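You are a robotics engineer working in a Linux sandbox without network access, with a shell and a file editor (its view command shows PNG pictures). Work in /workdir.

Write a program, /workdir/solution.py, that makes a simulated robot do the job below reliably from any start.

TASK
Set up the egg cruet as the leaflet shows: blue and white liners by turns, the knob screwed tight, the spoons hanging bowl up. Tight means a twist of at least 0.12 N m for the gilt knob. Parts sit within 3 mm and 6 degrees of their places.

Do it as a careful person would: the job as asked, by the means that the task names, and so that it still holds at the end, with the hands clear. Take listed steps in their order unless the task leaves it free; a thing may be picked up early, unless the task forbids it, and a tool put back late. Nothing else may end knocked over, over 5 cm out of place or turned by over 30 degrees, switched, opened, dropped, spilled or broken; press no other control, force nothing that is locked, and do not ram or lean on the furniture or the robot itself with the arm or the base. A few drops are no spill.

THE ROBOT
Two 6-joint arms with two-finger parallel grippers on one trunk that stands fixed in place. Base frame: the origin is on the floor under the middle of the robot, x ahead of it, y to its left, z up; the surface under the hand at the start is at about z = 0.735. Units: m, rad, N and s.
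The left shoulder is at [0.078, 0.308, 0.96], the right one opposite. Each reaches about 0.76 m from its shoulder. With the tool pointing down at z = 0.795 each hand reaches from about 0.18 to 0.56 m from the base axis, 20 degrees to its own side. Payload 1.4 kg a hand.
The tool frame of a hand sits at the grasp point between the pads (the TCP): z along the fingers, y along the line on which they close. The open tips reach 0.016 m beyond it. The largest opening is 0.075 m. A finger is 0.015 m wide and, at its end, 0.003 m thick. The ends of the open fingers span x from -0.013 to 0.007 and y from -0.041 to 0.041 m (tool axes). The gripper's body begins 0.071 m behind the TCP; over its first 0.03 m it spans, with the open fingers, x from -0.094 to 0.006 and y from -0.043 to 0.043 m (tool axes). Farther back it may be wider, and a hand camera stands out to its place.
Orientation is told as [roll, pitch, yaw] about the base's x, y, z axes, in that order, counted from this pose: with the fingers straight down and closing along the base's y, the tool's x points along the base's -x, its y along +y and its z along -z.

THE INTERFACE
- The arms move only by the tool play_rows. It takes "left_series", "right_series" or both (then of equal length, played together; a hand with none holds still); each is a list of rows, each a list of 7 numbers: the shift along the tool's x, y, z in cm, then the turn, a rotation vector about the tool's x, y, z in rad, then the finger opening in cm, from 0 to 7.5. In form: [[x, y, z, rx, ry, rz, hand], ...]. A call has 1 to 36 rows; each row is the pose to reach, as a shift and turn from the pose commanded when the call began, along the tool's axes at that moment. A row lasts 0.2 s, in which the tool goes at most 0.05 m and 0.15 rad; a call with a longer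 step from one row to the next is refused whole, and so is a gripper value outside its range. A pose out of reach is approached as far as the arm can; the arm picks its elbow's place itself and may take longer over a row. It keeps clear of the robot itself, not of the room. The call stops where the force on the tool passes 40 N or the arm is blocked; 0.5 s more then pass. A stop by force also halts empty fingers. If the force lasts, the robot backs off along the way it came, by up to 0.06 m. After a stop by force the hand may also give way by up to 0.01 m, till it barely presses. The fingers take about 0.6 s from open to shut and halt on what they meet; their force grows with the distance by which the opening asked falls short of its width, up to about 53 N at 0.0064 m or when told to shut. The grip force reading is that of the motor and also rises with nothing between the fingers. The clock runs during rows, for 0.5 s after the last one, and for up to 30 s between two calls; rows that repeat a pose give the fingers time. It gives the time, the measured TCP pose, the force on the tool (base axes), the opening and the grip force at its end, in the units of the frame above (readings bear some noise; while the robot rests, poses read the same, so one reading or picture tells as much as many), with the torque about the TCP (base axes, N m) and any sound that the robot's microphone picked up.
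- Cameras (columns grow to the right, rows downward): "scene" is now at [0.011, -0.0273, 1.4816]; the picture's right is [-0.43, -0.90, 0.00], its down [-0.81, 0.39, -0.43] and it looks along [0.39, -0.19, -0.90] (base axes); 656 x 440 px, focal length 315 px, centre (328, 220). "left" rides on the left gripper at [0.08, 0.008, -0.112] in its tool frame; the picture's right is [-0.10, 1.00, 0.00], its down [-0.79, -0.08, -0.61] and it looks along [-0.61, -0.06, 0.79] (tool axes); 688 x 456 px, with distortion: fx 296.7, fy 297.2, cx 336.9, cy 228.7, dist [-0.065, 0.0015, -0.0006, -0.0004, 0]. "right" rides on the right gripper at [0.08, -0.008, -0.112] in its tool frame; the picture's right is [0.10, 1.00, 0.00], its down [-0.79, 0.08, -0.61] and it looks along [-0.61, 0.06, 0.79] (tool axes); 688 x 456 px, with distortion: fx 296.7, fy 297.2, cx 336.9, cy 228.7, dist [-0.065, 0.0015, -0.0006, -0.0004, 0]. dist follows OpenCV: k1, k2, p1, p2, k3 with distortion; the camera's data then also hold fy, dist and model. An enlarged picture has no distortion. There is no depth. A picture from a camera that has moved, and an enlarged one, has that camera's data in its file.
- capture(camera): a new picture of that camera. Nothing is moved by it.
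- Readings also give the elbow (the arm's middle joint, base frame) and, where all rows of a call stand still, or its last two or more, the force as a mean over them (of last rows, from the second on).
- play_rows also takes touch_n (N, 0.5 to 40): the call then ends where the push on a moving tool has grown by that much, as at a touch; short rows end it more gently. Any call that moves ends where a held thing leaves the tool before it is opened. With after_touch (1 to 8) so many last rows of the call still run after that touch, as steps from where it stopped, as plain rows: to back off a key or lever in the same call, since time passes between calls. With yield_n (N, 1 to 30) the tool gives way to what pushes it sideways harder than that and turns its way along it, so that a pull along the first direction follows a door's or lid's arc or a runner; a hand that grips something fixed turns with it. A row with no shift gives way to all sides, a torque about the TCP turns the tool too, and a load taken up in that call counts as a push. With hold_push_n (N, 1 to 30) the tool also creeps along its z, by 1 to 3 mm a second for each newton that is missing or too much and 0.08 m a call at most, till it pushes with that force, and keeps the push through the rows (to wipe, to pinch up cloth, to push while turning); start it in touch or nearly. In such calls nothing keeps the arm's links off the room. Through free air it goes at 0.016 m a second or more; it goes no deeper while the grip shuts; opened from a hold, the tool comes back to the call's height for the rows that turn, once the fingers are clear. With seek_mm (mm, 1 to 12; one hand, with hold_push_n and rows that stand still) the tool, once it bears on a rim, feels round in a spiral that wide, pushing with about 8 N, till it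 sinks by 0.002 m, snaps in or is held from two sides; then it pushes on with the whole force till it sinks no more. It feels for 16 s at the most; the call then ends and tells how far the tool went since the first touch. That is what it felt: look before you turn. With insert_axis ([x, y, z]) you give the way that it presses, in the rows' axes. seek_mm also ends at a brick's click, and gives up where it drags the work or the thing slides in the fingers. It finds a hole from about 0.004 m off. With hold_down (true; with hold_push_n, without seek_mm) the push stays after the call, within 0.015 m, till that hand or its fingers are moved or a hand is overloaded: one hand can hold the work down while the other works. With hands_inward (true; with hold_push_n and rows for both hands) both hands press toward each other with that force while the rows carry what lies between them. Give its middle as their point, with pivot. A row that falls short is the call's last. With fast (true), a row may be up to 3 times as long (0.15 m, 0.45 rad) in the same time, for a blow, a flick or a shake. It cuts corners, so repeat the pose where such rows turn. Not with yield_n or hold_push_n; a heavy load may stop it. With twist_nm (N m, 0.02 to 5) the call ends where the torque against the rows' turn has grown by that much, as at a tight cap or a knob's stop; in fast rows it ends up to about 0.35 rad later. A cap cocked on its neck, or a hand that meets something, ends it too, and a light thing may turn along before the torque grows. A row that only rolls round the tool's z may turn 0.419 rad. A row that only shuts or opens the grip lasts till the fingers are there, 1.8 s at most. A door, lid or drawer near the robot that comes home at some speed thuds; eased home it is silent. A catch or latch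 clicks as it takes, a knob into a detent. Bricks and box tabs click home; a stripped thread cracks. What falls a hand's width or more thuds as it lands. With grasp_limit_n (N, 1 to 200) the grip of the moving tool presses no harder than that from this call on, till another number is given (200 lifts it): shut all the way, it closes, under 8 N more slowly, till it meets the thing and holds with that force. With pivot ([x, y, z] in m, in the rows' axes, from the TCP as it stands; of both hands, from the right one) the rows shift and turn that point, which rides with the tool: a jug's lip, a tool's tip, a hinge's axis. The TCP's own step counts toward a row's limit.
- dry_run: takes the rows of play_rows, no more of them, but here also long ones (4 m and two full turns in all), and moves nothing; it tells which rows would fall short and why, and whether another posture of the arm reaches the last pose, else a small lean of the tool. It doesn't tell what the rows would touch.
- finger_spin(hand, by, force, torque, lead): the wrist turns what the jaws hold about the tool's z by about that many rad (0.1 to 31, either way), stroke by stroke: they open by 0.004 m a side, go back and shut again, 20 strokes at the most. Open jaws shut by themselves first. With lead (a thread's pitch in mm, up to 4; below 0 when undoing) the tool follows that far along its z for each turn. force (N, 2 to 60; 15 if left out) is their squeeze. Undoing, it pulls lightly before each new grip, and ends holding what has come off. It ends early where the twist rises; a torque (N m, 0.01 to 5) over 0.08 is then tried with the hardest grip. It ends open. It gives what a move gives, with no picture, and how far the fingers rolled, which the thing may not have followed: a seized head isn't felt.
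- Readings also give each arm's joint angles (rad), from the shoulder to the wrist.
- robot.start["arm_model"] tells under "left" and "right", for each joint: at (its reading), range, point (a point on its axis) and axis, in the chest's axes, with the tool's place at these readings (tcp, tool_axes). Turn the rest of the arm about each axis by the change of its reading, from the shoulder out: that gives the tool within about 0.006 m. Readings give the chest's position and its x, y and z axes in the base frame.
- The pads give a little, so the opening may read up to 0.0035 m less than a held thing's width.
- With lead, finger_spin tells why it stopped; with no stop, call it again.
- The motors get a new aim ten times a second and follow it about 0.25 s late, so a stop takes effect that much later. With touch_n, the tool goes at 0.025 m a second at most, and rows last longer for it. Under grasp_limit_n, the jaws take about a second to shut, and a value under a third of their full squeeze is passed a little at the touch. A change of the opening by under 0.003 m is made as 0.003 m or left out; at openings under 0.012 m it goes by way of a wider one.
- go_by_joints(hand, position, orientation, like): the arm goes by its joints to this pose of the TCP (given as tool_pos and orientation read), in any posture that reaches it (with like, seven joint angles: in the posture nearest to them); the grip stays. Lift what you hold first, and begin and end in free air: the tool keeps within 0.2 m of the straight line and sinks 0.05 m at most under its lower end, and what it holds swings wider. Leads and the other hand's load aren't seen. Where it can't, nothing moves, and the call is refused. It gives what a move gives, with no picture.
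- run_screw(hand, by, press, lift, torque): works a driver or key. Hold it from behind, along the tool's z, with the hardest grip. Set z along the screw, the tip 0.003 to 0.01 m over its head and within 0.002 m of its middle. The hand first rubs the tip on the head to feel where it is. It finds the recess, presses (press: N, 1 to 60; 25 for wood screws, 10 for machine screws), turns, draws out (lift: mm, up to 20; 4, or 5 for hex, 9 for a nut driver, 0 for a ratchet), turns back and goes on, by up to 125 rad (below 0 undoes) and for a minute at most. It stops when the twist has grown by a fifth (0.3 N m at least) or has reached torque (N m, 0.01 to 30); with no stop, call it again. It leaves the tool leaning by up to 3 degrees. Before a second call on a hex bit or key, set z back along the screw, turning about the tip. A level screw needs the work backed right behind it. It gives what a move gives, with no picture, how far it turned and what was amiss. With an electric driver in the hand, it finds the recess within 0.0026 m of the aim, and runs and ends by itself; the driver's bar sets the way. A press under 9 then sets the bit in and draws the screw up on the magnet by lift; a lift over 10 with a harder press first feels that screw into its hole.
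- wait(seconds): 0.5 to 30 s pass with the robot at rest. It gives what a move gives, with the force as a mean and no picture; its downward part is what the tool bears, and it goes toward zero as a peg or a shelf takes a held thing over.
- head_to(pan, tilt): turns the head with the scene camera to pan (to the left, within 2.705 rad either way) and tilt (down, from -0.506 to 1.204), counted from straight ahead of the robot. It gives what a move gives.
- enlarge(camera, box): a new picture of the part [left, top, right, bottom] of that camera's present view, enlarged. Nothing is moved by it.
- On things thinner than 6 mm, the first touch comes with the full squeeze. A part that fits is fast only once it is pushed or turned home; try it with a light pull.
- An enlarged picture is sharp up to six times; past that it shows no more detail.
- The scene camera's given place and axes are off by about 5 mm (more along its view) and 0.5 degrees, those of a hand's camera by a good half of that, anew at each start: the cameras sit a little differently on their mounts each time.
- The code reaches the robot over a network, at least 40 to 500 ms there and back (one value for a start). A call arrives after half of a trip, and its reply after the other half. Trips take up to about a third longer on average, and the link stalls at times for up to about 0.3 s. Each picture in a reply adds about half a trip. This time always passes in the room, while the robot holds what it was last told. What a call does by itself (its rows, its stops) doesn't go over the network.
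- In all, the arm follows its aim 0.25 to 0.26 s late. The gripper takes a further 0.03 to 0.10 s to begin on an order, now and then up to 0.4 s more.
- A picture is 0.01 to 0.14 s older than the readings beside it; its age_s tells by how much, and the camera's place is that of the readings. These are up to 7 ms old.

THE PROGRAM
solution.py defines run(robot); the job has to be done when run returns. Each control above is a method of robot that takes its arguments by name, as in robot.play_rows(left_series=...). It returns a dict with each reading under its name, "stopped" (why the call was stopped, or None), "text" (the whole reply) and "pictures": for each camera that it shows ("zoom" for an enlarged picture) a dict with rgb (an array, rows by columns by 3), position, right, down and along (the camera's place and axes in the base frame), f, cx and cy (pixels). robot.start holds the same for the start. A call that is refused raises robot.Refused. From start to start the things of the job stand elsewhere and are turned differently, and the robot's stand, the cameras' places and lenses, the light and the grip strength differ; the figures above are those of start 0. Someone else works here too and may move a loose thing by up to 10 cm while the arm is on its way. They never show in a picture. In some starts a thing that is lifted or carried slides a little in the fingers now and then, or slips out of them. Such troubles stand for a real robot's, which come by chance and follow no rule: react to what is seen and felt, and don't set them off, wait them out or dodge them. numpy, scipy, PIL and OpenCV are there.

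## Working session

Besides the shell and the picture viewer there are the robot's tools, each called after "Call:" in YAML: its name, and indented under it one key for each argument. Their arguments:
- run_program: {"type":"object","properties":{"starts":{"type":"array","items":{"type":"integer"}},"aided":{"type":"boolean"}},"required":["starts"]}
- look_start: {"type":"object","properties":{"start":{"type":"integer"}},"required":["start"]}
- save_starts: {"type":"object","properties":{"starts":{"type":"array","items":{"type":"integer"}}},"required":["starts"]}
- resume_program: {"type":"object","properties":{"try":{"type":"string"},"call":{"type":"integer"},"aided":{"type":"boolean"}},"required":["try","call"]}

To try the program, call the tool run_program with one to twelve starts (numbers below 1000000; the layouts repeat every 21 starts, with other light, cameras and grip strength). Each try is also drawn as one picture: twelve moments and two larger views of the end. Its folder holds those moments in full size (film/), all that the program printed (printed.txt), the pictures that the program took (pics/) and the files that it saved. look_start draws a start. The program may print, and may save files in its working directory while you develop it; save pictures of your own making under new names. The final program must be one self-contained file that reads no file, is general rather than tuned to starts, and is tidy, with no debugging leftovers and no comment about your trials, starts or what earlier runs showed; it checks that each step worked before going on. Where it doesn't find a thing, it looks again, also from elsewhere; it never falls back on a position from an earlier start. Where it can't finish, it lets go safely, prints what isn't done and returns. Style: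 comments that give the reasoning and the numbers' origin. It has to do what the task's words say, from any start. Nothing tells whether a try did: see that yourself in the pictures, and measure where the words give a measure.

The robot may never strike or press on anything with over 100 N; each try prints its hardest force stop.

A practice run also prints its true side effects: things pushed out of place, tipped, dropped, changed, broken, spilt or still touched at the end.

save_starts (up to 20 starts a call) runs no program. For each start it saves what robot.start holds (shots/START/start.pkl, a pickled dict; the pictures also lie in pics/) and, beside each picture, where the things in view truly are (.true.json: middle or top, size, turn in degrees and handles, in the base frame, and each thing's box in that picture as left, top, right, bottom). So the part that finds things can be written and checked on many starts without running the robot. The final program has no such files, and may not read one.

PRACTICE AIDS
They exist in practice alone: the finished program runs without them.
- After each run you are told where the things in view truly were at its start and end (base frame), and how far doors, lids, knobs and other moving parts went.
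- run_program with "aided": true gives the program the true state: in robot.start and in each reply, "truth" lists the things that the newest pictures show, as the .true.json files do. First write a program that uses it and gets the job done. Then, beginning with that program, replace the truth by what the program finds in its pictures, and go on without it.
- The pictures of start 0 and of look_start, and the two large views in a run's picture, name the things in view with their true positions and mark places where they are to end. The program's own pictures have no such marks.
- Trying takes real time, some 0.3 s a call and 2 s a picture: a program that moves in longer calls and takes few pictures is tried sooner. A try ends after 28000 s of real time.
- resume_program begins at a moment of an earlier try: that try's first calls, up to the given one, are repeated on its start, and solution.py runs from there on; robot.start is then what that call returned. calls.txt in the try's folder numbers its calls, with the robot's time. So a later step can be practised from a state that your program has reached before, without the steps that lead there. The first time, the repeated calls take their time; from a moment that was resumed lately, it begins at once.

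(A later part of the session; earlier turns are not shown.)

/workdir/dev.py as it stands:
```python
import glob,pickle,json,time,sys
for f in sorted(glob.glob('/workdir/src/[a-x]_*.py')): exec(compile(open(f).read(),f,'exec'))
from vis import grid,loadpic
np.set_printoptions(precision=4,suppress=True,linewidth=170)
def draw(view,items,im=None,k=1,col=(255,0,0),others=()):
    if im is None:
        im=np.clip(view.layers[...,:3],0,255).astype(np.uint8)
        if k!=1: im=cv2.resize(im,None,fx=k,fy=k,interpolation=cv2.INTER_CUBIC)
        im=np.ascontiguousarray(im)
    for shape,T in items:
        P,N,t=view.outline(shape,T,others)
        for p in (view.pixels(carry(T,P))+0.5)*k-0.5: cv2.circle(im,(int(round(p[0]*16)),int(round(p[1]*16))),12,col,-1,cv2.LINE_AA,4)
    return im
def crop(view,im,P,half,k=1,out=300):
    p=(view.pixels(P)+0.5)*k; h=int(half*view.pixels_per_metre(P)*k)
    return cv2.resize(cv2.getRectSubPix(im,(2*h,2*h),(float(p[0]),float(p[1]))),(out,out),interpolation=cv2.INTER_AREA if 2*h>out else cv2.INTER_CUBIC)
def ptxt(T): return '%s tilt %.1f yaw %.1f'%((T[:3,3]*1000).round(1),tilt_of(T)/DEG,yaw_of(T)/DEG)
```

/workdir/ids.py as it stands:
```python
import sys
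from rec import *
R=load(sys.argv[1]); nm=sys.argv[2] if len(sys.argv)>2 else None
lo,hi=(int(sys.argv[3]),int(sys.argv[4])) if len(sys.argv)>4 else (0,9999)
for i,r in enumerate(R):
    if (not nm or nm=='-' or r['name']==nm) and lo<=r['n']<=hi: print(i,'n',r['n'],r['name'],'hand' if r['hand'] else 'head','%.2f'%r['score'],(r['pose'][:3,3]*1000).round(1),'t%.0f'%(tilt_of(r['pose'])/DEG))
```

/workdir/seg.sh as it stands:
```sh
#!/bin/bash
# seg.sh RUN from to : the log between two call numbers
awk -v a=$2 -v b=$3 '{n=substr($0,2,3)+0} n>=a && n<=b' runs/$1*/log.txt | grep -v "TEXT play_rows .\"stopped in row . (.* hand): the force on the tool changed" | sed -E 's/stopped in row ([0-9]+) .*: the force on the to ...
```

```bash
cd /workdir && python brief.py 024 | cut -c1-330
```

```text
== 024_start12

   28 SURVEY missing {} new ring[ 538.8 -187.8  745.9] t6.1 y39; knob[ 515.7 -449.4  758. ] t89.5 y-156
66 ring r c0.12 p15 L-1.1 L1.9 ok [-0. -0.6 0. ] [-0. -0.4 60. ] firm 0.77 play 0.0
93 knob r c3.14 p90 RELAY |Trying again: the knob does not lie as it seemed to.
102 knob r c1.60 p40 L0.2 L5.8 |missed |Trying again: the knob can't be made out in the fingers. |put down L5.4
   150 SURVEY missing {} new knob[ 445.6 -446.6  756.3] t73.3 y157
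150 knob r c1.03 p35 L-1.6 |Trying again: the knob can't be made out in the fingers. |Trying again: the knob can't be made out in the fingers. |put down L4.3
   199 SURVEY missing {} new knob[ 438.7 -468.2  756.5] t86.9 y124
199 knob r c3.33 p90 RELAY L7.8 |Trying again: the fingers met something on their way down to the knob.
210 knob r c3.33 p90 RELAY L7.7 |Trying again: the fingers met something on their way down to the knob.
221 knob r c3.85 p90 RELAY L-1.5 |Trying again: the knob is not between the fingers.
   235 SURVEY missing {} new knob[ 441.8 -467.3  758.3] t91.3 y-49
235 knob r c4.50 p90 RELAY L1.8 |put down L8.1
   252 SURVEY missing {} new knob[ 409.7 -323.1  765.6] t91.3 y-133
252 knob r c1.01 p60 L0.4 L2.0 ok [-0.2 0.1 0.1] [-0.1 -0.2 60. ] firm 0.64 play 0.0 L0.9 L-0.8 L-0.5 L-0.3 L-1.6 L-0.1 L-1.5 L-0.5 L0.6 L-0.8 L0.0 L-2.0 !play_rows ['stopped in row 14 (right hand): the torque grew by the amount asked; the commanded pose is now the measured one'] L-0.4 |wait -0.01 0.07 |wait 0.02 0.01 |wait 0.0 
423 spoon l c0.98 p25 t-90 L-0.2 L0.5 L1.4 ok [ 0.7 -0.2 0.5] [ 0.2 -0.3 -1. ] firm 0.49 play -0.0
462 spoon l c1.38 p40 t60 L1.5 L-0.3 L1.2 ok [-0.7 0. 0.3] [-0.4 0.2 4.8] firm 0.58 play 0.1
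499 spoon l c0.98 p25 t75 L2.4 L0.7 L1.5 ok [ 0.4 -0.1 -0.1] [-0.2 -0.3 -0.9] firm 0.47 play -0.2
537 spoon l c1.44 p35 t-90 L-0.8 L-1.2 L1.5 ok [-0.7 -0.6 1.2] [1.7 0.3 1. ] firm 0.35 play -0.4
575 spoon r c0.79 p20 t90 L-0.8 L0.2 L1.9 ok [0.4 0.2 0.2] [ 0.2 -0.7 1.6] firm 0.45 play -1.4
614 spoon r c0.78 p5 t-75 L-1.7 L1.5 L-1.2 OFF [ 0.4 -2.5 -8.9] [ 0.3 -0.6 -7.2] firm 0.37 play 2.7 |Trying again: the spoon does not sit as it should.
   657 SURVEY missing {} new spoon[ 346.7 -175.   772.9] t0.7 y116
657 spoon r c1.56 p10 t-75 L0.7 L9.3 |missed L9.0 |missed L9.1 |missed L-0.3 |missed |Trying again: the spoon does not go onto its seat. |put down L6.6
   751 SURVEY missing {'spoon': 1} new 
 |Trying again: no spoon is to be seen.
   795 SURVEY missing {'spoon': 1} new 
 |Trying again: no spoon is to be seen.
   837 SURVEY missing {'spoon': 1} new 
 |Trying again: no spoon is to be seen.
   879 SURVEY missing {'spoon': 1} new 
 |Trying again: no spoon is to be seen.
   922 SURVEY missing {'spoon': 1} new 
 |Trying again: no spoon is to be seen.
   966 SURVEY missing {'spoon': 1} new 
 |Trying again: no spoon is to be seen.
   1011 SURVEY missing {'spoon': 1} new 
 |Trying again: no spoon is to be seen.
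   1056 SURVEY missing {'spoon': 1} new 
 |^^^^^^^^^^^^^^^^^^^^^^^^^
  END 1056 calls 2489 s
== 024_start14

   30 SURVEY missing {} new knob[ 607.9 -407.4  749.6] t92.6 y137
68 ring r c0.20 p25 L-0.5 L1.7 ok [ 0.6 -0.6 -0.1] [ 0.5 -0.5 60. ] firm 0.66 play 0.0
94 knob r c3.76 p115 RELAY L1.2 |put down L5.3
   113 SURVEY missing {} new knob[ 436.8 -406.2  755.2] t90.6 y95
113 knob r c0.82 p55 L0.7 L1.8 ok [-0.1 -0. -0.1] [-0. -0.3 30. ] firm 0.65 play 0.0 L0.3 L-1.2 L2.4 L-0.3 L-0.4 !play_rows ['stopped in row 3 (right hand): the torque grew by the amount asked; the commanded pose is now the measured one'] L0.8 L-1.5 L0.8 L-0.3 L-1.0 L0.3 !play_rows ['stopped in row 3 (right hand): the torque gre
303 spoon r c3.15 p50 t75 L-2.9 L0.5 L1.7 ok [-0.7 -0.3 0.7] [ -0.6 0.1 -177.5] firm 0.60 play -0.2
342 spoon r c2.95 p50 t0 L-0.1 L-4.8 L3.5 ok [ 1. -1.8 0. ] [ 0.5 2.1 -29.8] firm 0.43 play 1.2
382 spoon l c1.98 p40 t-60 L1.3 L-3.3 L1.7 ok [ 0.9 -0.3 0.5] [ 0.1 0.1 -1.3] firm 0.53 play 1.5
422 spoon l c1.59 p35 t-60 L-0.4 L4.7 L1.5 ok [ 0.4 -0.1 0.2] [-0.2 -0.3 -1.1] firm 0.50 play -0.5
459 spoon l c1.77 p30 t0 L2.1 L9.6 |missed L1.8 L1.3 ok [0.7 0.8 1.1] [ 0.2 0. -5.4] firm 0.58 play 4.5
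514 spoon l c1.99 p35 t60 L1.4 L1.4 L2.1 ok [-0.3 0.2 0.5] [-0.1 0.4 5.3] firm 0.57 play 1.5
  END 553 calls 918 s
== 024_start3

   31 SURVEY missing {} new cup[572.9 299.6 742.3] t16.0 y0; knob[ 528.2 -349.2  754.4] t91.2 y157
69 ring r c0.09 p10 L-0.2 L1.9 ok [-0.2 -0.8 0.1] [-0.1 -0.4 60. ] firm 0.52 play 0.1
94 knob r c3.12 p90 RELAY |Trying again: the knob is not where it was.
   104 SURVEY missing {} new knob[ 525.1 -282.   752.4] t67.9 y133
104 knob r c0.86 p35 |Trying again: the knob does not lie as it seemed to.
113 knob r c0.63 p5 |Trying again: the knob does not lie as it seemed to.
122 knob r c1.75 p50 |Trying again: the knob does not lie as it seemed to.
131 knob r c1.77 p5 L1.4 |Trying again: the knob can't be made out in the fingers. |put down L3.5
   167 SURVEY missing {} new knob[340.4 152.3 754. ] t75.0 y37
167 knob l c1.18 p65 L-0.2 L5.0 ok [ 0.1 0.1 -0.4] [ -0.1 0.1 -45. ] firm 0.60 play 0.1 L0.6 L-1.8 L0.1 L-1.3 L-2.4 L-2.4 L-1.5 L-2.5 L-0.9 L-0.5 L-3.1 L-1.4 L-2.2 L0.6 L0.4 !play_rows ['stopped in row 18 (right hand): the torque grew by the amount asked; the commanded pose is now the measured one'] L-0.4 |wait 0.0 0.26 |wait -0
320 spoon l c0.87 p20 t-90 L0.3 L0.8 L1.4 ok [-0.5 -0.2 0.6] [ 0.4 -0.1 -0.4] firm 0.48 play 0.1
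357 spoon l c1.10 p25 t75 L0.5 L3.3 L1.1 ok [-0.6 0. 0.1] [ 0.3 -0. 6.1] firm 0.45 play -0.9
396 spoon l c0.76 p15 t-90 L0.4 L-1.1 L1.3 ok [0.4 0. 0. ] [ 0.1 -0.6 -5.3] firm 0.35 play 0.1
433 spoon l c1.75 p25 t-75 L-1.2 L0.5 L2.5 ok [-0. 0.1 0. ] [ -0.2 -0.1 -86.5] firm 0.51 play 0.7
472 spoon l c0.98 p20 t75 L1.8 L-0.2 !play_rows ['left hand out of reach, approached as far as the arm can: row 3 (row 3: the arm would meet the other arm; short by 0.004 m and 0.0 ra L59.4 |missed !play_rows ['left hand out of reach, approached as far as the arm can: row 8 (row 8: joint 4 at its end (1 is at the shoulder); shor
   604 SURVEY missing {} new spoon[396.3 -26.  772.7] t1.7 y-116
604 spoon l c1.77 p20 t75 L-0.1 L9.1 |missed L0.2 L1.5 ok [ 0.9 -0. -0.1] [ 0.1 -0.8 0. ] firm 0.39 play -1.0
655 spoon l c0.97 p20 t75 L0.4 !play_rows ['left hand out of reach, approached as far as the arm can: row 4 (row 4: the arm would meet the other arm; short by 0.006 m and 0.0 ra L7.6 |missed !play_rows ['left hand out of reach, approached as far as the arm can: row 5 (row 5: the arm would meet the other arm; short by 0.006 m and
   748 SURVEY missing {} new spoon[255.5 239.7 747. ] t89.6 y-0
 |Trying again: no hand can bring the spoon to its place. |Trying again: no hand can bring the spoon to its place. |Trying again: no hand can bring the spoon to its place. |Trying again: no hand can bring the spoon to its place. |Trying again: no hand can bring the spoon to its place. |Trying again: no hand can bring the spoon t
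   <run_path>.Trouble: no hand can bring the spoon to its place
 |lution.py", line 1755, in move_a_part
   <run_path>.Trouble: no hand can bring the spoon to its place

  END 776 calls 1326 s
== 024_start4

   31 SURVEY missing {} new ring[ 628.5 -475.2  747. ] t6.5 y51; knob[ 537.5 -533.7  746.4] t3.0 y0
69 ring r c0.43 p35 L-2.6 L1.1 ok [-1.1 -0.2 0. ] [-0.1 -0.7 60. ] firm 0.74 play 0.6
95 knob r c0.12 p20 L-0.2 L7.0 |missed L1.4 ok [-0.1 -0.1 1.7] [ 0.1 -0.2 45. ] firm 0.60 play 0.6 L-1.3 L0.0 L0.3 L-1.4 L-1.3 L-2.8 L-1.1 L-2.6 L-2.3 !play_rows ['stopped in row 5 (right hand): the torque grew by the amount asked; the commanded pose is now the measured one'] L-0.6 L0.0 L-1.5 L-2.5 L-2.3 L-2.9 L-0.9 L-1.9 L-1.1 
279 spoon r c1.86 p30 t75 L-1.6 !play_rows ['left hand out of reach, approached as far as the arm can: row 15 (row 15: the arm would meet the other arm; short by 0.032 m and 0.05 !play_rows ['right hand out of reach, approached as far as the arm can: row 2 (row 2: the arm would meet the other arm; short by 0.004 m and 0.0 r L14.
392 spoon l c2.09 p45 t-75 L-0.7 !play_rows ['left hand out of reach, approached as far as the arm can: row 7 (row 7: joint 4 at its end (1 is at the shoulder); short by 0.019 m a |Trying again: the right hand can't make out the stand. !play_rows ['left hand out of reach, approached as far as the arm can: row 1 (row 1: joint 4 a
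468 spoon l c2.31 p45 t-75 L-3.2 L-0.8 L1.5 ok [ 1.1 -0.9 0.6] [ -0.1 -0. 145.3] firm 0.60 play -0.5
509 spoon r c2.33 p30 t75 L6.8 |Trying again: the fingers met something on their way down to the spoon.
521 spoon r c2.33 p30 t75 L4.7 |Trying again: the spoon is not between the fingers.
   536 SURVEY missing {} new spoon[538.2 -32.2 752.3] t93.3 y176
536 spoon r c2.86 p35 t60 L8.6 |Trying again: the fingers met something on their way down to the spoon.
   548 SURVEY missing {'spoon': 1} new 
548 spoon r c2.57 p45 t0 L0.1 |Trying again: the right hand can't make out the stand.
   586 SURVEY missing {'spoon': 1} new white liner[398.5  88.4 748.1] t0.0 y-0; white liner[ 494.3 -351.9  746.9] t0.1 y0; blue liner[432.  -13.7 746.1] t0.3 y0; white liner[ 420.3 -543.5  746.6] t0.2 y-0; b
 |put down L-6.3
   598 SURVEY missing {'spoon': 1} new spoon[ 360.5 -354.6  752.5] t86.0 y-61
 |Trying again: no hand can bring the spoon to its place.
   603 SURVEY missing {'spoon': 1} new 
 |Trying again: no hand can bring the spoon to its place.
   608 SURVEY missing {'spoon': 1} new 
 |Trying again: no hand can bring the spoon to its place.
   613 SURVEY missing {'spoon': 1} new 
 |Trying again: no hand can bring the spoon to its place.
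   618 SURVEY missing {'spoon': 1} new 
 |Trying again: no hand can bring the spoon to its place.
   622 SURVEY missing {'spoon': 1} new 
 |Trying again: no hand can bring the spoon to its place.
   626 SURVEY missing {'spoon': 1} new 
 |Trying again: no hand can bring the spoon to its place.
   631 SURVEY missing {'spoon': 1} new 

   <run_path>.Trouble: no hand can bring the spoon to its place
 |lution.py", line 1755, in move_a_part
   <run_path>.Trouble: no hand can bring the spoon to its place

  END 631 calls 1171 s
```

View /workdir/runs/024_start14/film.png

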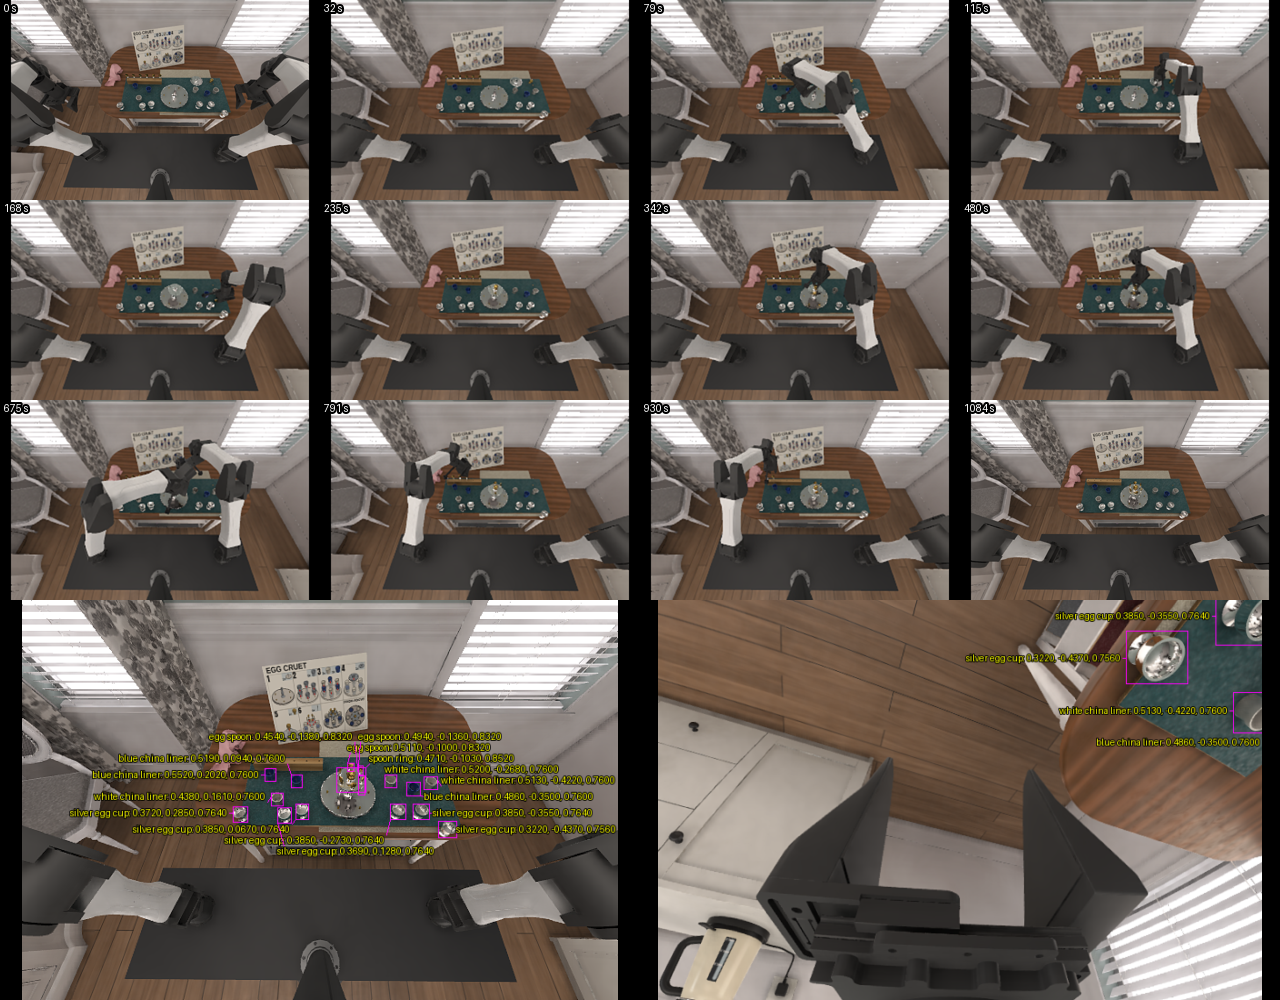

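```bash
cd /workdir && python ids.py 024_start3 knob 100 160; python ids.py 024_start12 knob 20 200
```

```text
70 n 104 knob head 0.32 [ 511.3 -264.8  742.2] t3
71 n 104 knob head 0.53 [ 528.1 -283.6  748.1] t70
72 n 104 knob head 0.55 [ 525.1 -282.   752.4] t68
73 n 106 knob hand 0.45 [ 526.5 -282.1  741. ] t68
74 n 106 knob hand 0.46 [ 530.6 -277.1  743.6] t68
75 n 106 knob hand 0.75 [ 508.7 -264.8  734.6] t1
76 n 106 knob hand 0.50 [ 535.3 -264.   745.9] t73
77 n 106 knob hand 0.51 [ 535.3 -264.1  746.3] t74
79 n 115 knob hand 0.40 [ 510.  -261.6  732.3] t1
80 n 115 knob hand 0.40 [ 509.1 -261.9  733.3] t1
81 n 115 knob hand 0.55 [ 511.  -287.1  752.6] t73
82 n 115 knob hand 0.53 [ 511.1 -286.9  752.9] t73
84 n 124 knob hand 0.39 [ 510.1 -289.3  745.1] t72
85 n 124 knob hand 0.46 [ 505.4 -289.3  745.3] t72
86 n 124 knob hand 0.73 [ 508.6 -265.2  735.8] t1
87 n 124 knob hand 0.45 [ 482.5 -264.1  745.7] t73
88 n 124 knob hand 0.42 [ 483.1 -261.7  744.2] t72
90 n 133 knob hand 0.63 [ 511.3 -263.5  729.5] t3
91 n 133 knob hand 0.67 [ 510.4 -264.9  732.7] t4
92 n 133 knob hand 0.48 [ 535.2 -254.5  745.4] t73
93 n 133 knob hand 0.50 [ 537.4 -262.   745.7] t74
100 n 144 knob hand 0.53 [377.3 -59.4 887.2] t20
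101 n 144 knob hand 0.15 [380. -60. 885.] t23
103 n 156 knob hand 0.62 [384.9 192.4 781.2] t71
104 n 156 knob hand 0.65 [375.5 194.7 782.5] t70
28 n 27 knob head 0.23 [ 489.6 -461.8  745.2] t2
29 n 27 knob head 0.41 [ 516.3 -450.7  758.3] t90
30 n 27 knob head 0.44 [ 515.7 -449.4  758. ] t89
31 n 28 knob head 0.40 [ 484.  -452.7  744.7] t2
32 n 28 knob head 0.33 [ 490.3 -434.5  751.6] t73
33 n 28 knob head 0.33 [ 491.3 -436.3  749.1] t72
59 n 95 knob hand 0.41 [ 514.1 -444.5  769.5] t89
60 n 95 knob hand 0.36 [ 515.7 -448.   770.1] t89
61 n 95 knob hand 0.52 [ 491.8 -457.5  740.6] t1
62 n 95 knob hand 0.60 [ 503.2 -479.4  769.4] t90
63 n 95 knob hand 0.73 [ 504.9 -477.6  769.7] t88
65 n 104 knob hand 0.59 [ 504.1 -478.9  763.9] t88
66 n 104 knob hand 0.65 [ 503.3 -478.5  764.1] t88
67 n 104 knob hand 0.37 [ 491.3 -459.5  736.3] t1
68 n 104 knob hand 0.66 [ 508.3 -474.2  755.5] t72
69 n 104 knob hand 0.65 [ 508.2 -474.9  755.2] t72
76 n 115 knob hand 0.74 [ 327.4 -148.7  878.7] t11
77 n 115 knob hand 0.44 [ 323.9 -141.9  876.6] t4
84 n 121 knob hand 0.65 [ 325.8 -149.4  880. ] t8
85 n 121 knob hand 0.31 [ 322.1 -141.9  879.7] t10
92 n 129 knob hand 0.72 [ 330.3 -154.1  886.1] t26
93 n 129 knob hand 0.22 [ 323.  -152.7  882.5] t17
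95 n 140 knob hand 0.73 [ 421.4 -458.7  772.8] t65
96 n 140 knob hand 0.68 [ 430.4 -454.1  774.6] t67
98 n 148 knob head 0.02 [ 323.6 -143.7  865.2] t0
99 n 148 knob head 0.03 [ 320.8 -142.3  860.9] t12
100 n 149 knob head 0.29 [ 419.8 -435.7  743.9] t2
101 n 149 knob head 0.47 [ 447.4 -448.8  752.8] t73
102 n 149 knob head 0.50 [ 445.6 -446.6  756.3] t73
103 n 150 knob head 0.15 [ 441.5 -453.5  744.2] t1
104 n 150 knob head 0.31 [ 431.1 -432.1  757.5] t92
105 n 150 knob head 0.33 [ 433.2 -434.1  754.3] t93
106 n 152 knob hand 0.65 [ 445.6 -447.3  757.6] t73
107 n 152 knob hand 0.63 [ 445.8 -443.1  757.6] t72
108 n 152 knob hand 0.49 [ 420.4 -436.3  738.8] t1
109 n 152 knob hand 0.63 [ 445.5 -447.   757.4] t73
110 n 152 knob hand 0.66 [ 444.8 -447.2  757.7] t73
117 n 163 knob hand 0.62 [ 321.2 -142.   883.5] t4
118 n 163 knob hand 0.23 [ 332.5 -140.5  867.9] t32
126 n 179 knob hand 0.55 [ 326.5 -145.2  882.9] t7
127 n 179 knob hand 0.22 [ 336.1 -136.9  899.5] t32
129 n 190 knob hand 0.60 [ 437.2 -441.4  773.1] t64
130 n 190 knob hand 0.66 [ 438.  -433.3  772.8] t64
132 n 198 knob head 0.02 [ 323.7 -143.6  866.1] t0
133 n 198 knob head 0.04 [ 321.  -142.2  860.9] t11
134 n 199 knob head 0.28 [ 423.9 -444.2  745. ] t1
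135 n 199 knob head 0.47 [ 442.9 -464.6  758. ] t89
136 n 199 knob head 0.50 [ 438.7 -468.2  756.5] t87
```

```bash
cd /workdir && python rec.py 024_start3 72 75 80+82 86 91 100 101 103 104 && cp pics/r.png pics/r1.png && python rec.py 024_start12 30 63 66 76 77 85 93 117 118
```

```text
(no output)
```

View /workdir/pics/r1.png

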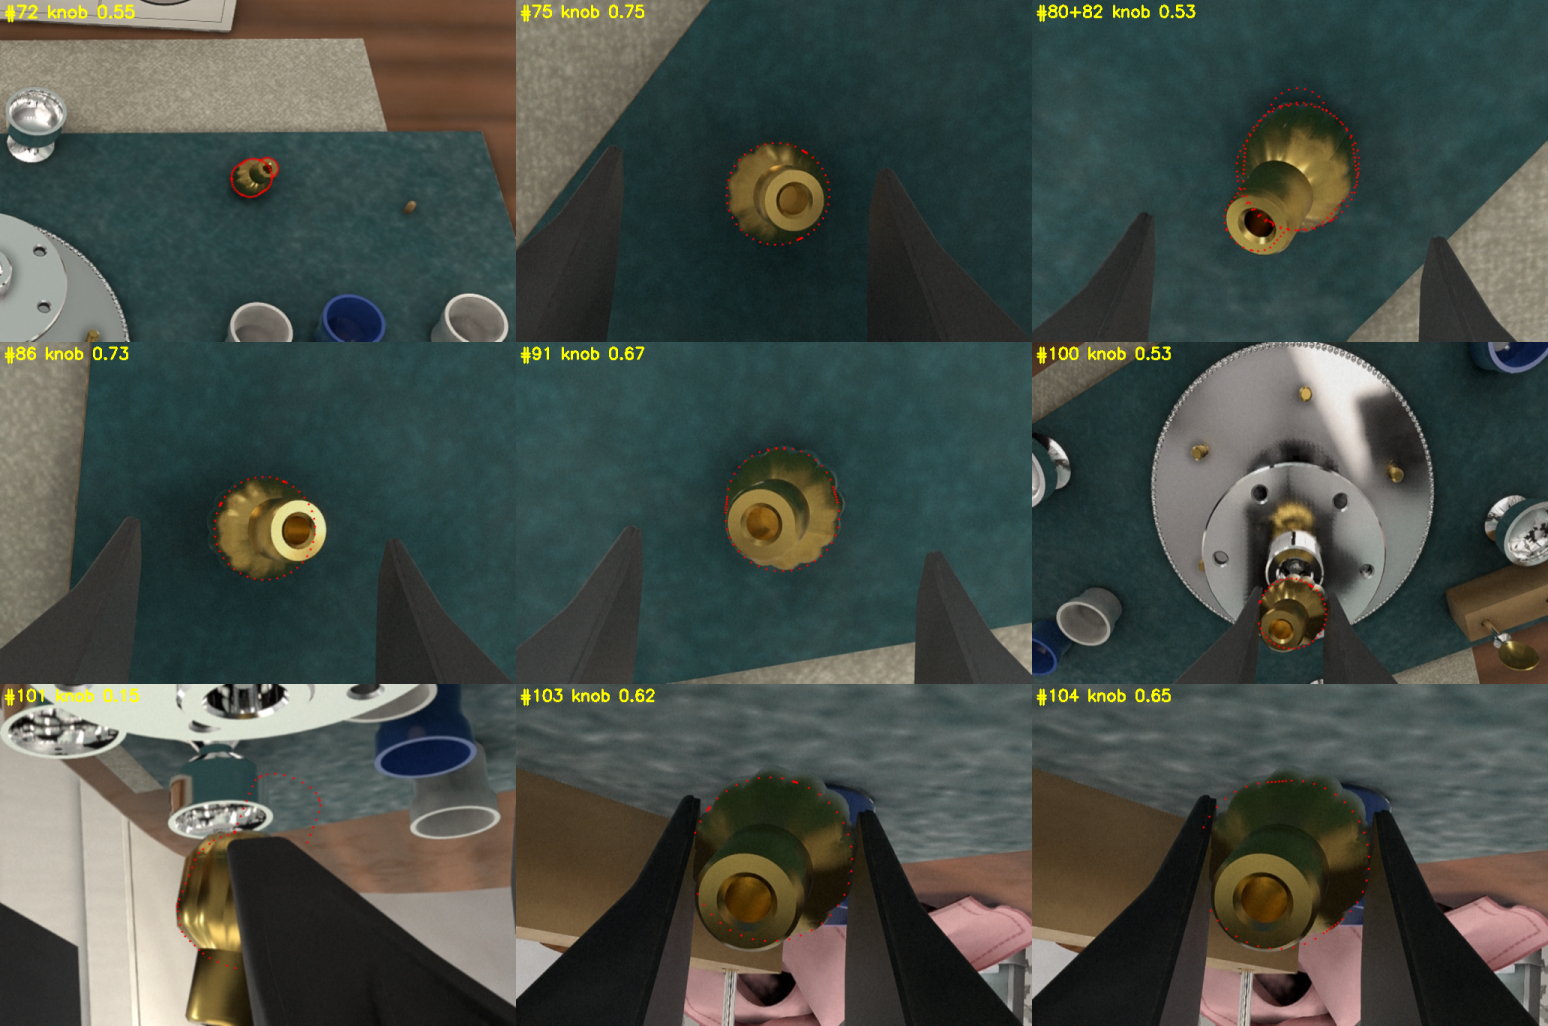

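View /workdir/pics/r.png

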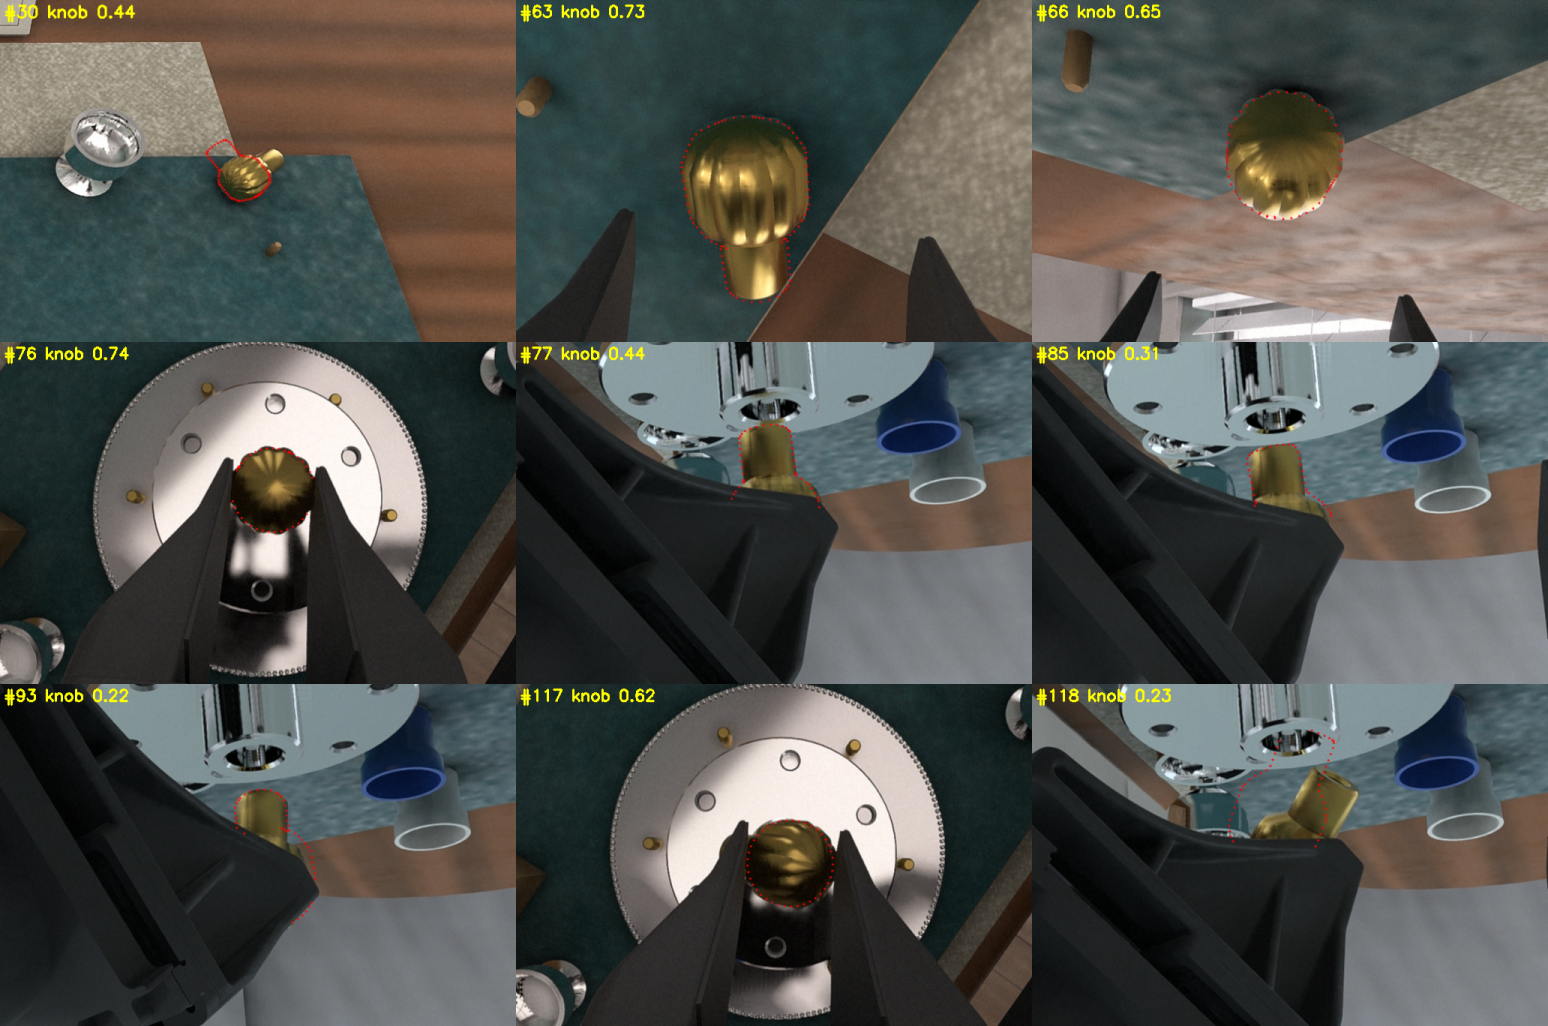

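```bash
cd /workdir && ./seg.sh 024_start12 614 700 | grep -v "stand 0\|ring 0\|play " | cut -c1-150 | head -75
```

```text
614 stand [ 323.6 -143.7 763.8] t0.0 y0
614 SURVEY missing {} new 
614 TAKE spoon right cost 0.78 [453. -32.5 747.8] t0.3 y0 turn -75 pitch 5 -> [ 343.1 -178.6 781.8] t0.0 y119 seat
615 travel r err [ 0.1 0.1 -0.6] [0.2 0.1 0. ] F [1.7, 1.1, 0.0] w 36.3 
616 #392 rack 0.70 [1.4 3.3 6.8] [ 1.4 -0.1 -0.1]
616 #393 spoon 0.59 [ 0. -1.2 -2.9] [ 0.2 -0.4 -0.2]
617 sink r err [ 1.6 -1.5 2.5] [-0.2 -0.3 -0.5] F [-2.6, -0.9, 0.0] w 36.3 
618 sink r err [-1.8 1. -1.7] [0.1 0.2 0.1] F [-3.0, -1.8, 0.2] w 36.3 
618 LEFT -1.7
619 jaws w 4.5 f 25.0 F [1.1, 1.2, 0.3]
620 rise r err [ 0.1 -1.3 -1.2] [-0.2 0.2 -0.1] F [-1.5, -1.4, -0.4] w 4.5 
621 travel r err [ 1. 0.6 -0.4] [ 0.1 -0.1 0. ] F [-2.2, 0.1, -1.1] w 4.5 
622 travel l err [-0. -0.2 -2.6] [ 0.1 0.3 -0.5] F [1.2, -2.0, 1.8] w 74.7 
622 HELPER across 0.90 far 0.29
627 #400 spoon 0.73 [2.1 3.2 0.3] [1.2 0. 0.6]
627 #401 ACROSS 0.35 [-0.6 -0.3 -0.4] [-0.3 0.4 1.3]
627 HELD [ 1.5 2.7 -0.1] [ 1.4 -0.4 1.6] firm 0.66
628 sink r err [-0.9 -0.1 -0.9] [-0.1 0.1 -0.5] F [0.5, -0.2, 0.7] w 4.5 
633 #408 spoon 0.71 [0.9 0.6 1.6] [ 0.3 -0.4 -0.2]
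633 #409 ACROSS 0.36 [-0.1 -0.1 -0.4] [-0.3 0.2 1.3]
633 HELD [ 0.1 -0. -0.3] [-0.2 -0. 1.6] firm 0.69
634 sink r err [-1. -0.3 -0.2] [-0. 0.2 0.1] F [-0.5, 0.5, 0.2] w 4.5 
635 sink r err [ 0. -0.4 -1.3] [0.1 0.1 0.1] F [-2.4, -0.8, -0.8] w 4.5 
635 LINED [-0.1 -0.2 75.7] [0.1 0.1 0.1] target [1.4 0.9 1.9] [0.3 0.1 0.4]
636 sink r err [-0. -0.1 1.5] [ 0.2 -0.1 0.1] F [0.0, 0.4, 0.2] w 4.5 
636 LEFT 1.5
641 #416 spoon 0.73 [-6. -2.4 -4.2] [-2.9 6.5 -1. ]
641 #417 ACROSS 0.31 [ 1.8 1. -2.1] [ 0.2 -0.4 0.6]
641 HELD [ 1. 0.7 -1.8] [0.1 0.1 0.6] firm 0.67
642 sink r err [-1.1 0.5 -1.2] [-0. -0.1 0.3] F [0.9, 0.9, 1.8] w 4.5 
642 LEFT -1.2
643 sink r err [ 1. 0.1 -1.2] [-0.1 -0. -0.3] F [-0.2, 0.1, -1.1] w 4.5 
644 jaws w 18.3 f 0.0 F [2.2, 1.0, 0.2]
645 rise r err [-1.1 0.1 -0.8] [-0.1 0.2 -0.5] F [0.2, 0.4, -0.1] w 18.3 
647 #421 spoon 0.60 [ 1.2 2.2 -8.9] [12.4 0.2 -3.2]
647 NOTE Trying again: the spoon does not sit as it should.
648 jaws w 74.7 f 0.1 F [-0.2, 0.6, 0.0]
649 rise l err [-0.6 -0.3 -3.2] [ 0.1 0.4 -0.5] F [0.3, -0.5, -1.3] w 74.7 
650 travel l err [-1.4 1. 0.5] [0.5 0.4 0.1] F [1.2, -0.4, 1.2] w 74.7 
651 jaws w 32.4 f 0.0 F [-1.4, 0.0, 0.0]
652 rise r err [-0.6 -0.4 0.4] [ 0. 0.1 -0.3] F [-3.0, -0.6, -2.0] w 32.4 
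653 travel r err [-2.3 1.5 -0.2] [-0.1 0. 0. ] F [0.7, -0.7, 0.7] w 32.4 
657 stand [ 323.6 -143.7 763.8] t0.0 y0
657 SURVEY missing {} new spoon[ 346.7 -175. 772.9] t0.7 y116
657 TAKE spoon right cost 1.56 [ 346.7 -175. 772.9] t0.7 y116 turn -75 pitch 10 -> [ 345.5 -177.1 781.8] t0.0 y123 seat
658 travel r err [-1. 0.4 -0. ] [ 0.2 0.1 -0.1] F [0.4, 0.1, 1.2] w 36.3 
659 #423 spoon 0.58 [-3.9 -1.3 5.9] [0.1 0.4 0.9]
660 sink r err [ 0.6 -0.8 -0.7] [ 0.1 0.1 -0.1] F [0.1, 0.8, 0.5] w 36.3 
661 sink r err [0.6 0.6 0.7] [ 0.1 -0.2 0.1] F [0.7, 0.2, 0.4] w 36.3 
661 LEFT 0.7
662 jaws w 3.9 f 59.9 F [2.6, 0.5, -0.7]
663 rise r err [-0.4 -0.9 -0.8] [-0.3 -0.1 -0.3] F [-0.2, 0.1, -0.3] w 4.2 
664 travel r err [ 0.7 1. -0.4] [ 0.3 -0.1 -0.1] F [3.1, 1.2, 1.3] w 4.2 
665 travel l err [-4.1 -0.3 -0.5] [ 0.1 0.2 -0.4] F [1.0, -1.4, 2.4] w 74.7 
665 HELPER across 0.90 far 0.29
670 #430 spoon 0.64 [-1.1 1.2 2.5] [ 1.1 -0.4 0.7]
670 #431 ACROSS 0.38 [-1.5 -1.3 0.7] [-0.3 0.1 -0.2]
670 HELD [ 0.4 -1.3 0.8] [-0.8 -1.2 -0.3] firm 0.64
671 sink r err [-1.1 -1.5 -1. ] [-0.3 0.3 -0.1] F [1.0, 0.9, 0.7] w 4.2 
676 #438 spoon 0.62 [-8.3 -1.9 -4.9] [-4.2 9.5 -1. ]
676 #439 ACROSS 0.44 [4.7 3. 9.5] [ 5.9 -8.2 -0.4]
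676 HELD [-3.7 1. 4.6] [ 1.8 1.4 -1.2] firm 0.49
677 sink r err [1. 0.7 1.9] [ 0.4 -0.3 0. ] F [1.4, 0.0, 0.5] w 4.2 
678 sink r err [-1.8 -1. -1.9] [-0.3 0.3 -0. ] F [-1.0, -0.5, -0.9] w 4.2 
679 sink r err [ 1.1 1.7 -0.1] [-0.1 -0.1 0.1] F [-1.9, -2.1, -1.0] w 4.2 
679 LINED [ 1.3 1.6 75.9] [-0.1 -0.1 0.1] target [1.1 0.1 1.4] [0.2 0.1 0. ]
680 sink r err [ 0.6 -0.1 9.3] [ 0.1 -0.5 -0.1] F [3.1, 1.2, 9.5] w 4.2 
680 LEFT 9.3
680 NOTE missed
681 rise r err [-0.6 -0.4 0.5] [-0.1 -0. -0.5] F [-1.5, -0.1, -1.4] w 4.2 
686 #446 spoon 0.64 [1.2 0.9 0.2] [ 0.7 -1.2 -0.4]
686 #447 ACROSS 0.44 [ 0.6 0.6 -0. ] [-0.3 0.9 0.6]
686 HELD [ 2. 1.6 -0.2] [ 0.4 -0.2 0.3] firm 0.63
687 sink r err [ 0.2 -0.8 -1.4] [ 0.2 -0. 0.1] F [-1.1, -0.5, 1.0] w 4.2 
692 #454 spoon 0.66 [-0. -0.4 -0.8] [ 0.2 -0.9 0.4]
```

```bash
cd /workdir && python rec.py 024_start12 417 421+420 421r 423 439 447 && ./seg.sh 024_start12 700 751 | grep -v "stand 0\|ring 0\|play \|sink\|#" | cut -c1-150
```

```text
701 HELD [ 1.8 1.4 -3.8] [-0.1 -0. 0.6] firm 0.58
707 HELD [-3.5 -3. 3.9] [-0. -0.1 0.5] firm 0.63
709 LINED [-0. 0.5 75.8] [ 0. 0.1 -0.3] target [3.1 2. 1.7] [0.2 0.1 0. ]
710 LEFT 9.1
710 NOTE missed
711 rise r err [ 0.1 0.3 -0.8] [-0. -0. -0.1] F [-0.1, -0.3, -0.9] w 4.2 
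716 HELD [ 2.6 2.2 -4.2] [-0.1 0.1 0.5] firm 0.61
722 HELD [ 1.8 1.3 -2.2] [0. 0.1 0.7] firm 0.64
725 LINED [ 0.2 0.2 76.9] [ 0.1 -0.3 0.2] target [ 0.7 -0.7 1.8] [ 0.2 0.1 -0. ]
726 LEFT -0.3
731 HELD [-3.1 -1.9 6.6] [ 0.2 -0. 0.9] firm 0.64
731 NOTE missed
732 rise r err [-0.5 -0.5 -2.3] [-0. 0.5 -0.4] F [-0.4, -0.2, -1.1] w 4.2 
732 NOTE Trying again: the spoon does not go onto its seat.
733 jaws w 74.7 f 0.0 F [-1.0, 0.3, 0.0]
734 rise l err [-1.2 -1.3 -0.4] [ 0. 0.3 -0.3] F [1.8, -2.9, -0.2] w 74.7 
735 travel l err [-0.9 0.2 1.5] [0.6 0.4 0.1] F [-0.2, -0.8, 0.2] w 74.7 
736 rise r err [ 0.2 -0.1 -1.8] [-0. 0. -0.2] F [-1.6, 0.0, -1.5] w 4.2 
737 travel r err [-2.6 0.1 -0.6] [-0.2 0.2 -0.6] F [1.0, -2.7, 1.3] w 4.2 
741 stand [ 323.6 -143.7 763.8] t0.0 y0
741 SURVEY missing {} new 
741 NOTE put down
742 travel r err [-1.5 0.2 -2.3] [-0.1 0.1 -0.1] F [-0.1, -2.2, -1.2] w 4.2 
743 HELD [2. 1.2 1.5] [ 0.3 -1.1 0.1] firm 0.49
744 LEFT 6.6
745 jaws w 18.3 f 0.0 F [-1.3, 0.4, 1.9]
746 rise r err [-2. 0.4 -1.3] [ 0.4 -0. -0.4] F [0.2, 0.6, -1.5] w 18.3 
747 travel r err [-2.5 0.7 -0.5] [-0. -0.1 -0.1] F [-0.1, -0.6, 1.1] w 18.3 
751 stand [ 323.6 -143.7 763.8] t0.0 y0
751 SURVEY missing {'spoon': 1} new 
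751 NOTE Trying again: no spoon is to be seen.
```

View /workdir/pics/r.png

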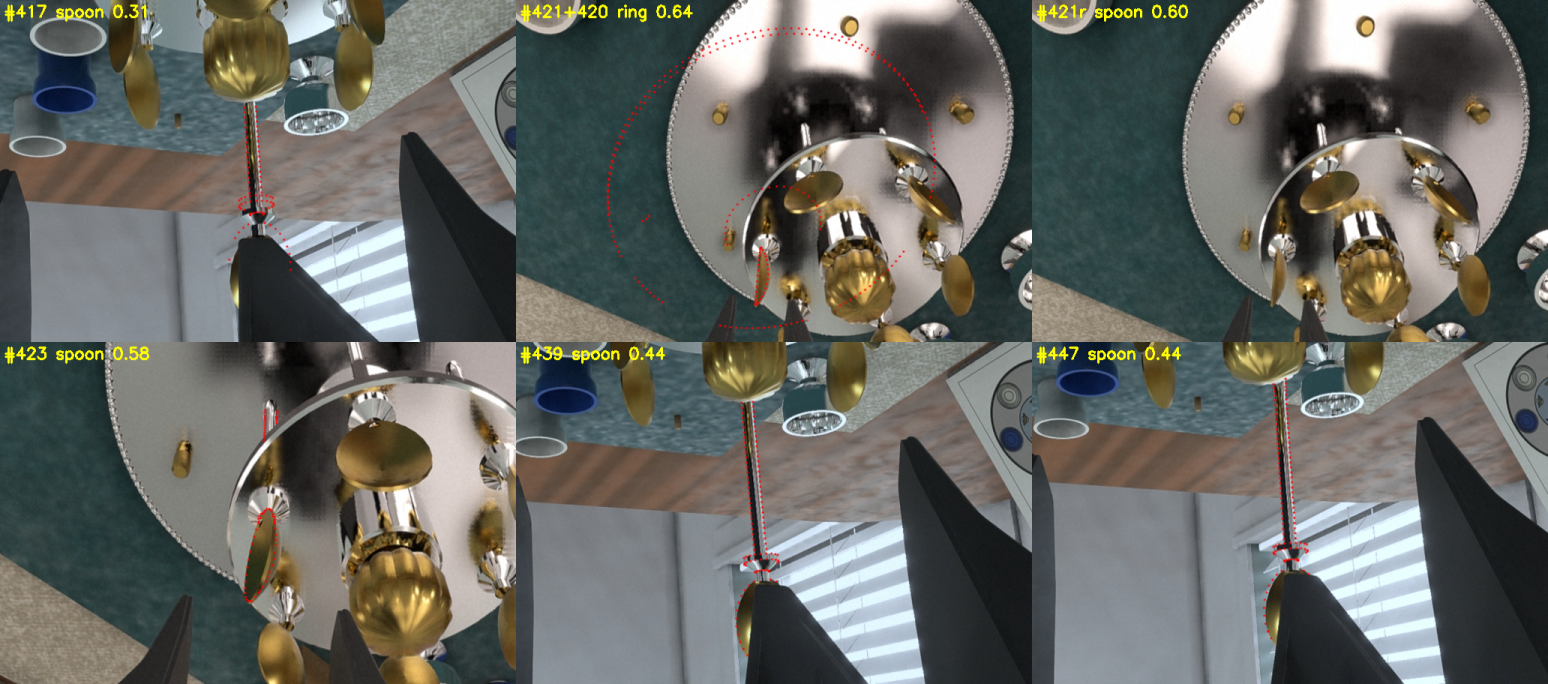

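```bash
cd /workdir && ./seg.sh 024_start12 614 732 | grep "ring 0\|play " | cut -c1-100 | awk '{printf "%s | ", $0} /play/{print ""}' | cut -c1-260; python rec.py 024_start12 396 404 412 426 434 437
```

```text
624 #395 ring 0.73 [-0.1 -0.1 0.6] [-0.6 0.3 0.1] | 624 #396 ring 0.74 [-0. -0. 0.1] [-0.1 0. -0.1] | 626 #398 ring 0.79 [-0.2 0.1 0.1] [-0. 0. -0.] | 626 #399 ring 0.80 [-0. 0. 0.] [-0. -0. -3.] | 627 play -1.4 | 
630 #403 ring 0.74 [-0.1 -0.1 0.6] [-0.6 0.3 -0.4] | 630 #404 ring 0.75 [ 0. 0. -0.] [-0. 0. 3.6] | 632 #406 ring 0.79 [-0.1 0.1 0.2] [-0.1 0. 0. ] | 632 #407 ring 0.78 [-0. 0.1 0. ] [-0. 0. -3.] | 633 play 1.8 | 
638 #411 ring 0.64 [ 0.1 0.1 -0.5] [-0.4 0.1 -0.5] | 638 #412 ring 0.65 [-0. -0. 0.1] [-0.1 0. 1.3] | 640 #414 ring 0.80 [-0.4 0.3 0.4] [-0.1 0. -0. ] | 640 #415 ring 0.81 [-0.1 0.1 0.1] [ 0. 0. -0.] | 641 play 2.6 | 
647 #419 ring 0.77 [-0.1 -0.2 0.5] [-0.4 0.1 0.1] | 647 #420 ring 0.64 [ 0.6 1.3 -1.1] [-0.7 0.3 0.5] | 647 play 2.7 | 
647 ENTER spoon OFF [ 0.4 -2.5 -8.9] [ 0.3 -0.6 -7.2] firm 0.37 play 2.7 | 
667 #425 ring 0.70 [-0.1 -0.1 0.5] [-0.3 0.1 -0.6] | 667 #426 ring 0.71 [-0. -0. 0.1] [-0.1 0. 3.2] | 669 #428 ring 0.78 [-0.3 -0. 0.1] [ 0. 0. -0.] | 669 #429 ring 0.79 [-0. 0. 0.] [0. 0. 3.] | 670 play 5.3 | 
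673 #433 ring 0.74 [-0.2 -0.1 0.4] [-0.4 0.2 0. ] | 673 #434 ring 0.74 [-0. -0. 0.] [-0.1 0. -0. ] | 675 #436 ring 0.76 [-0.1 0.1 0.1] [ 0. 0. -0.] | 675 #437 ring 0.76 [-0. 0. 0.] [-0. -0. -3.] | 676 play 5.3 | 
683 #441 ring 0.72 [-0.2 -0.1 0.5] [-0.4 0.2 0. ] | 683 #442 ring 0.52 [ 0.2 1.4 -1.5] [-0.7 -0.6 -1.1] | 685 #444 ring 0.77 [-0.1 -0. 0.1] [ 0. 0. -0.] | 685 #445 ring 0.78 [-0. 0. 0.] [-0. -0. -3.] | 686 play 5.3 | 
689 #449 ring 0.72 [-0.2 -0.1 0.5] [-0.4 0. -0.1] | 689 #450 ring 0.71 [-0. -0. 0.1] [-0.1 0. -0.1] | 691 #452 ring 0.76 [-0.1 0. 0. ] [-0. 0. -0.] | 691 #453 ring 0.76 [-0. 0. 0.] [-0. -0. -3.] | 692 play 5.3 | 
698 #457 ring 0.71 [-0.1 -0.1 0.4] [-0.4 0.1 0.5] | 698 #458 ring 0.71 [-0. -0. 0.1] [-0.1 0. 0. ] | 700 #460 ring 0.71 [-2.2 1.9 2.5] [-0.4 0.1 -0.1] | 700 #461 ring 0.74 [-0.1 0.1 0.1] [ 0. 0. -1.4] | 701 play 5.7 | 
704 #465 ring 0.70 [-0.3 0.2 0.7] [-0.4 0.1 -0.4] | 704 #466 ring 0.59 [ 0.4 1.5 -1.5] [-0.5 0.3 3. ] | 706 #468 ring 0.78 [-0.1 0. 0.2] [-0. 0. -0.] | 706 #469 ring 0.77 [-0. 0. 0.] [-0. -0. -3.] | 707 play 5.4 | 
713 #473 ring 0.71 [-0.1 -0.1 0.6] [-0.5 0.2 -0. ] | 713 #474 ring 0.60 [ 0.4 1.4 -1.7] [-0.5 0.2 -1. ] | 715 #476 ring 0.79 [-0.1 -0.2 0. ] [-0. -0. 0.] | 715 #477 ring 0.80 [ 0. -0. -0.] [-0. -0. -3.] | 716 play 5.3 | 
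719 #481 ring 0.70 [-0.1 -0.2 0.5] [-0.4 0.1 0.3] | 719 #482 ring 0.71 [-0. -0. 0.1] [-0.1 0. 2. ] | 721 #484 ring 0.70 [-2.2 2. 2.7] [-0.4 0.1 -0.2] | 721 #485 ring 0.76 [-0.1 0.2 0.1] [ 0. 0. -0.9] | 722 play 7.6 | 
728 #489 ring 0.71 [-0.1 -0.1 0.5] [-0.3 0.2 -0.8] | 728 #490 ring 0.61 [ 0.5 1.4 -1.3] [-0.5 0.3 -1. ] | 730 #492 ring 0.73 [-0.1 0.1 0.2] [-0. 0. -0.] | 730 #493 ring 0.74 [-0. 0. 0.] [-0. -0. -3.] | 731 play 6.8 | 
```

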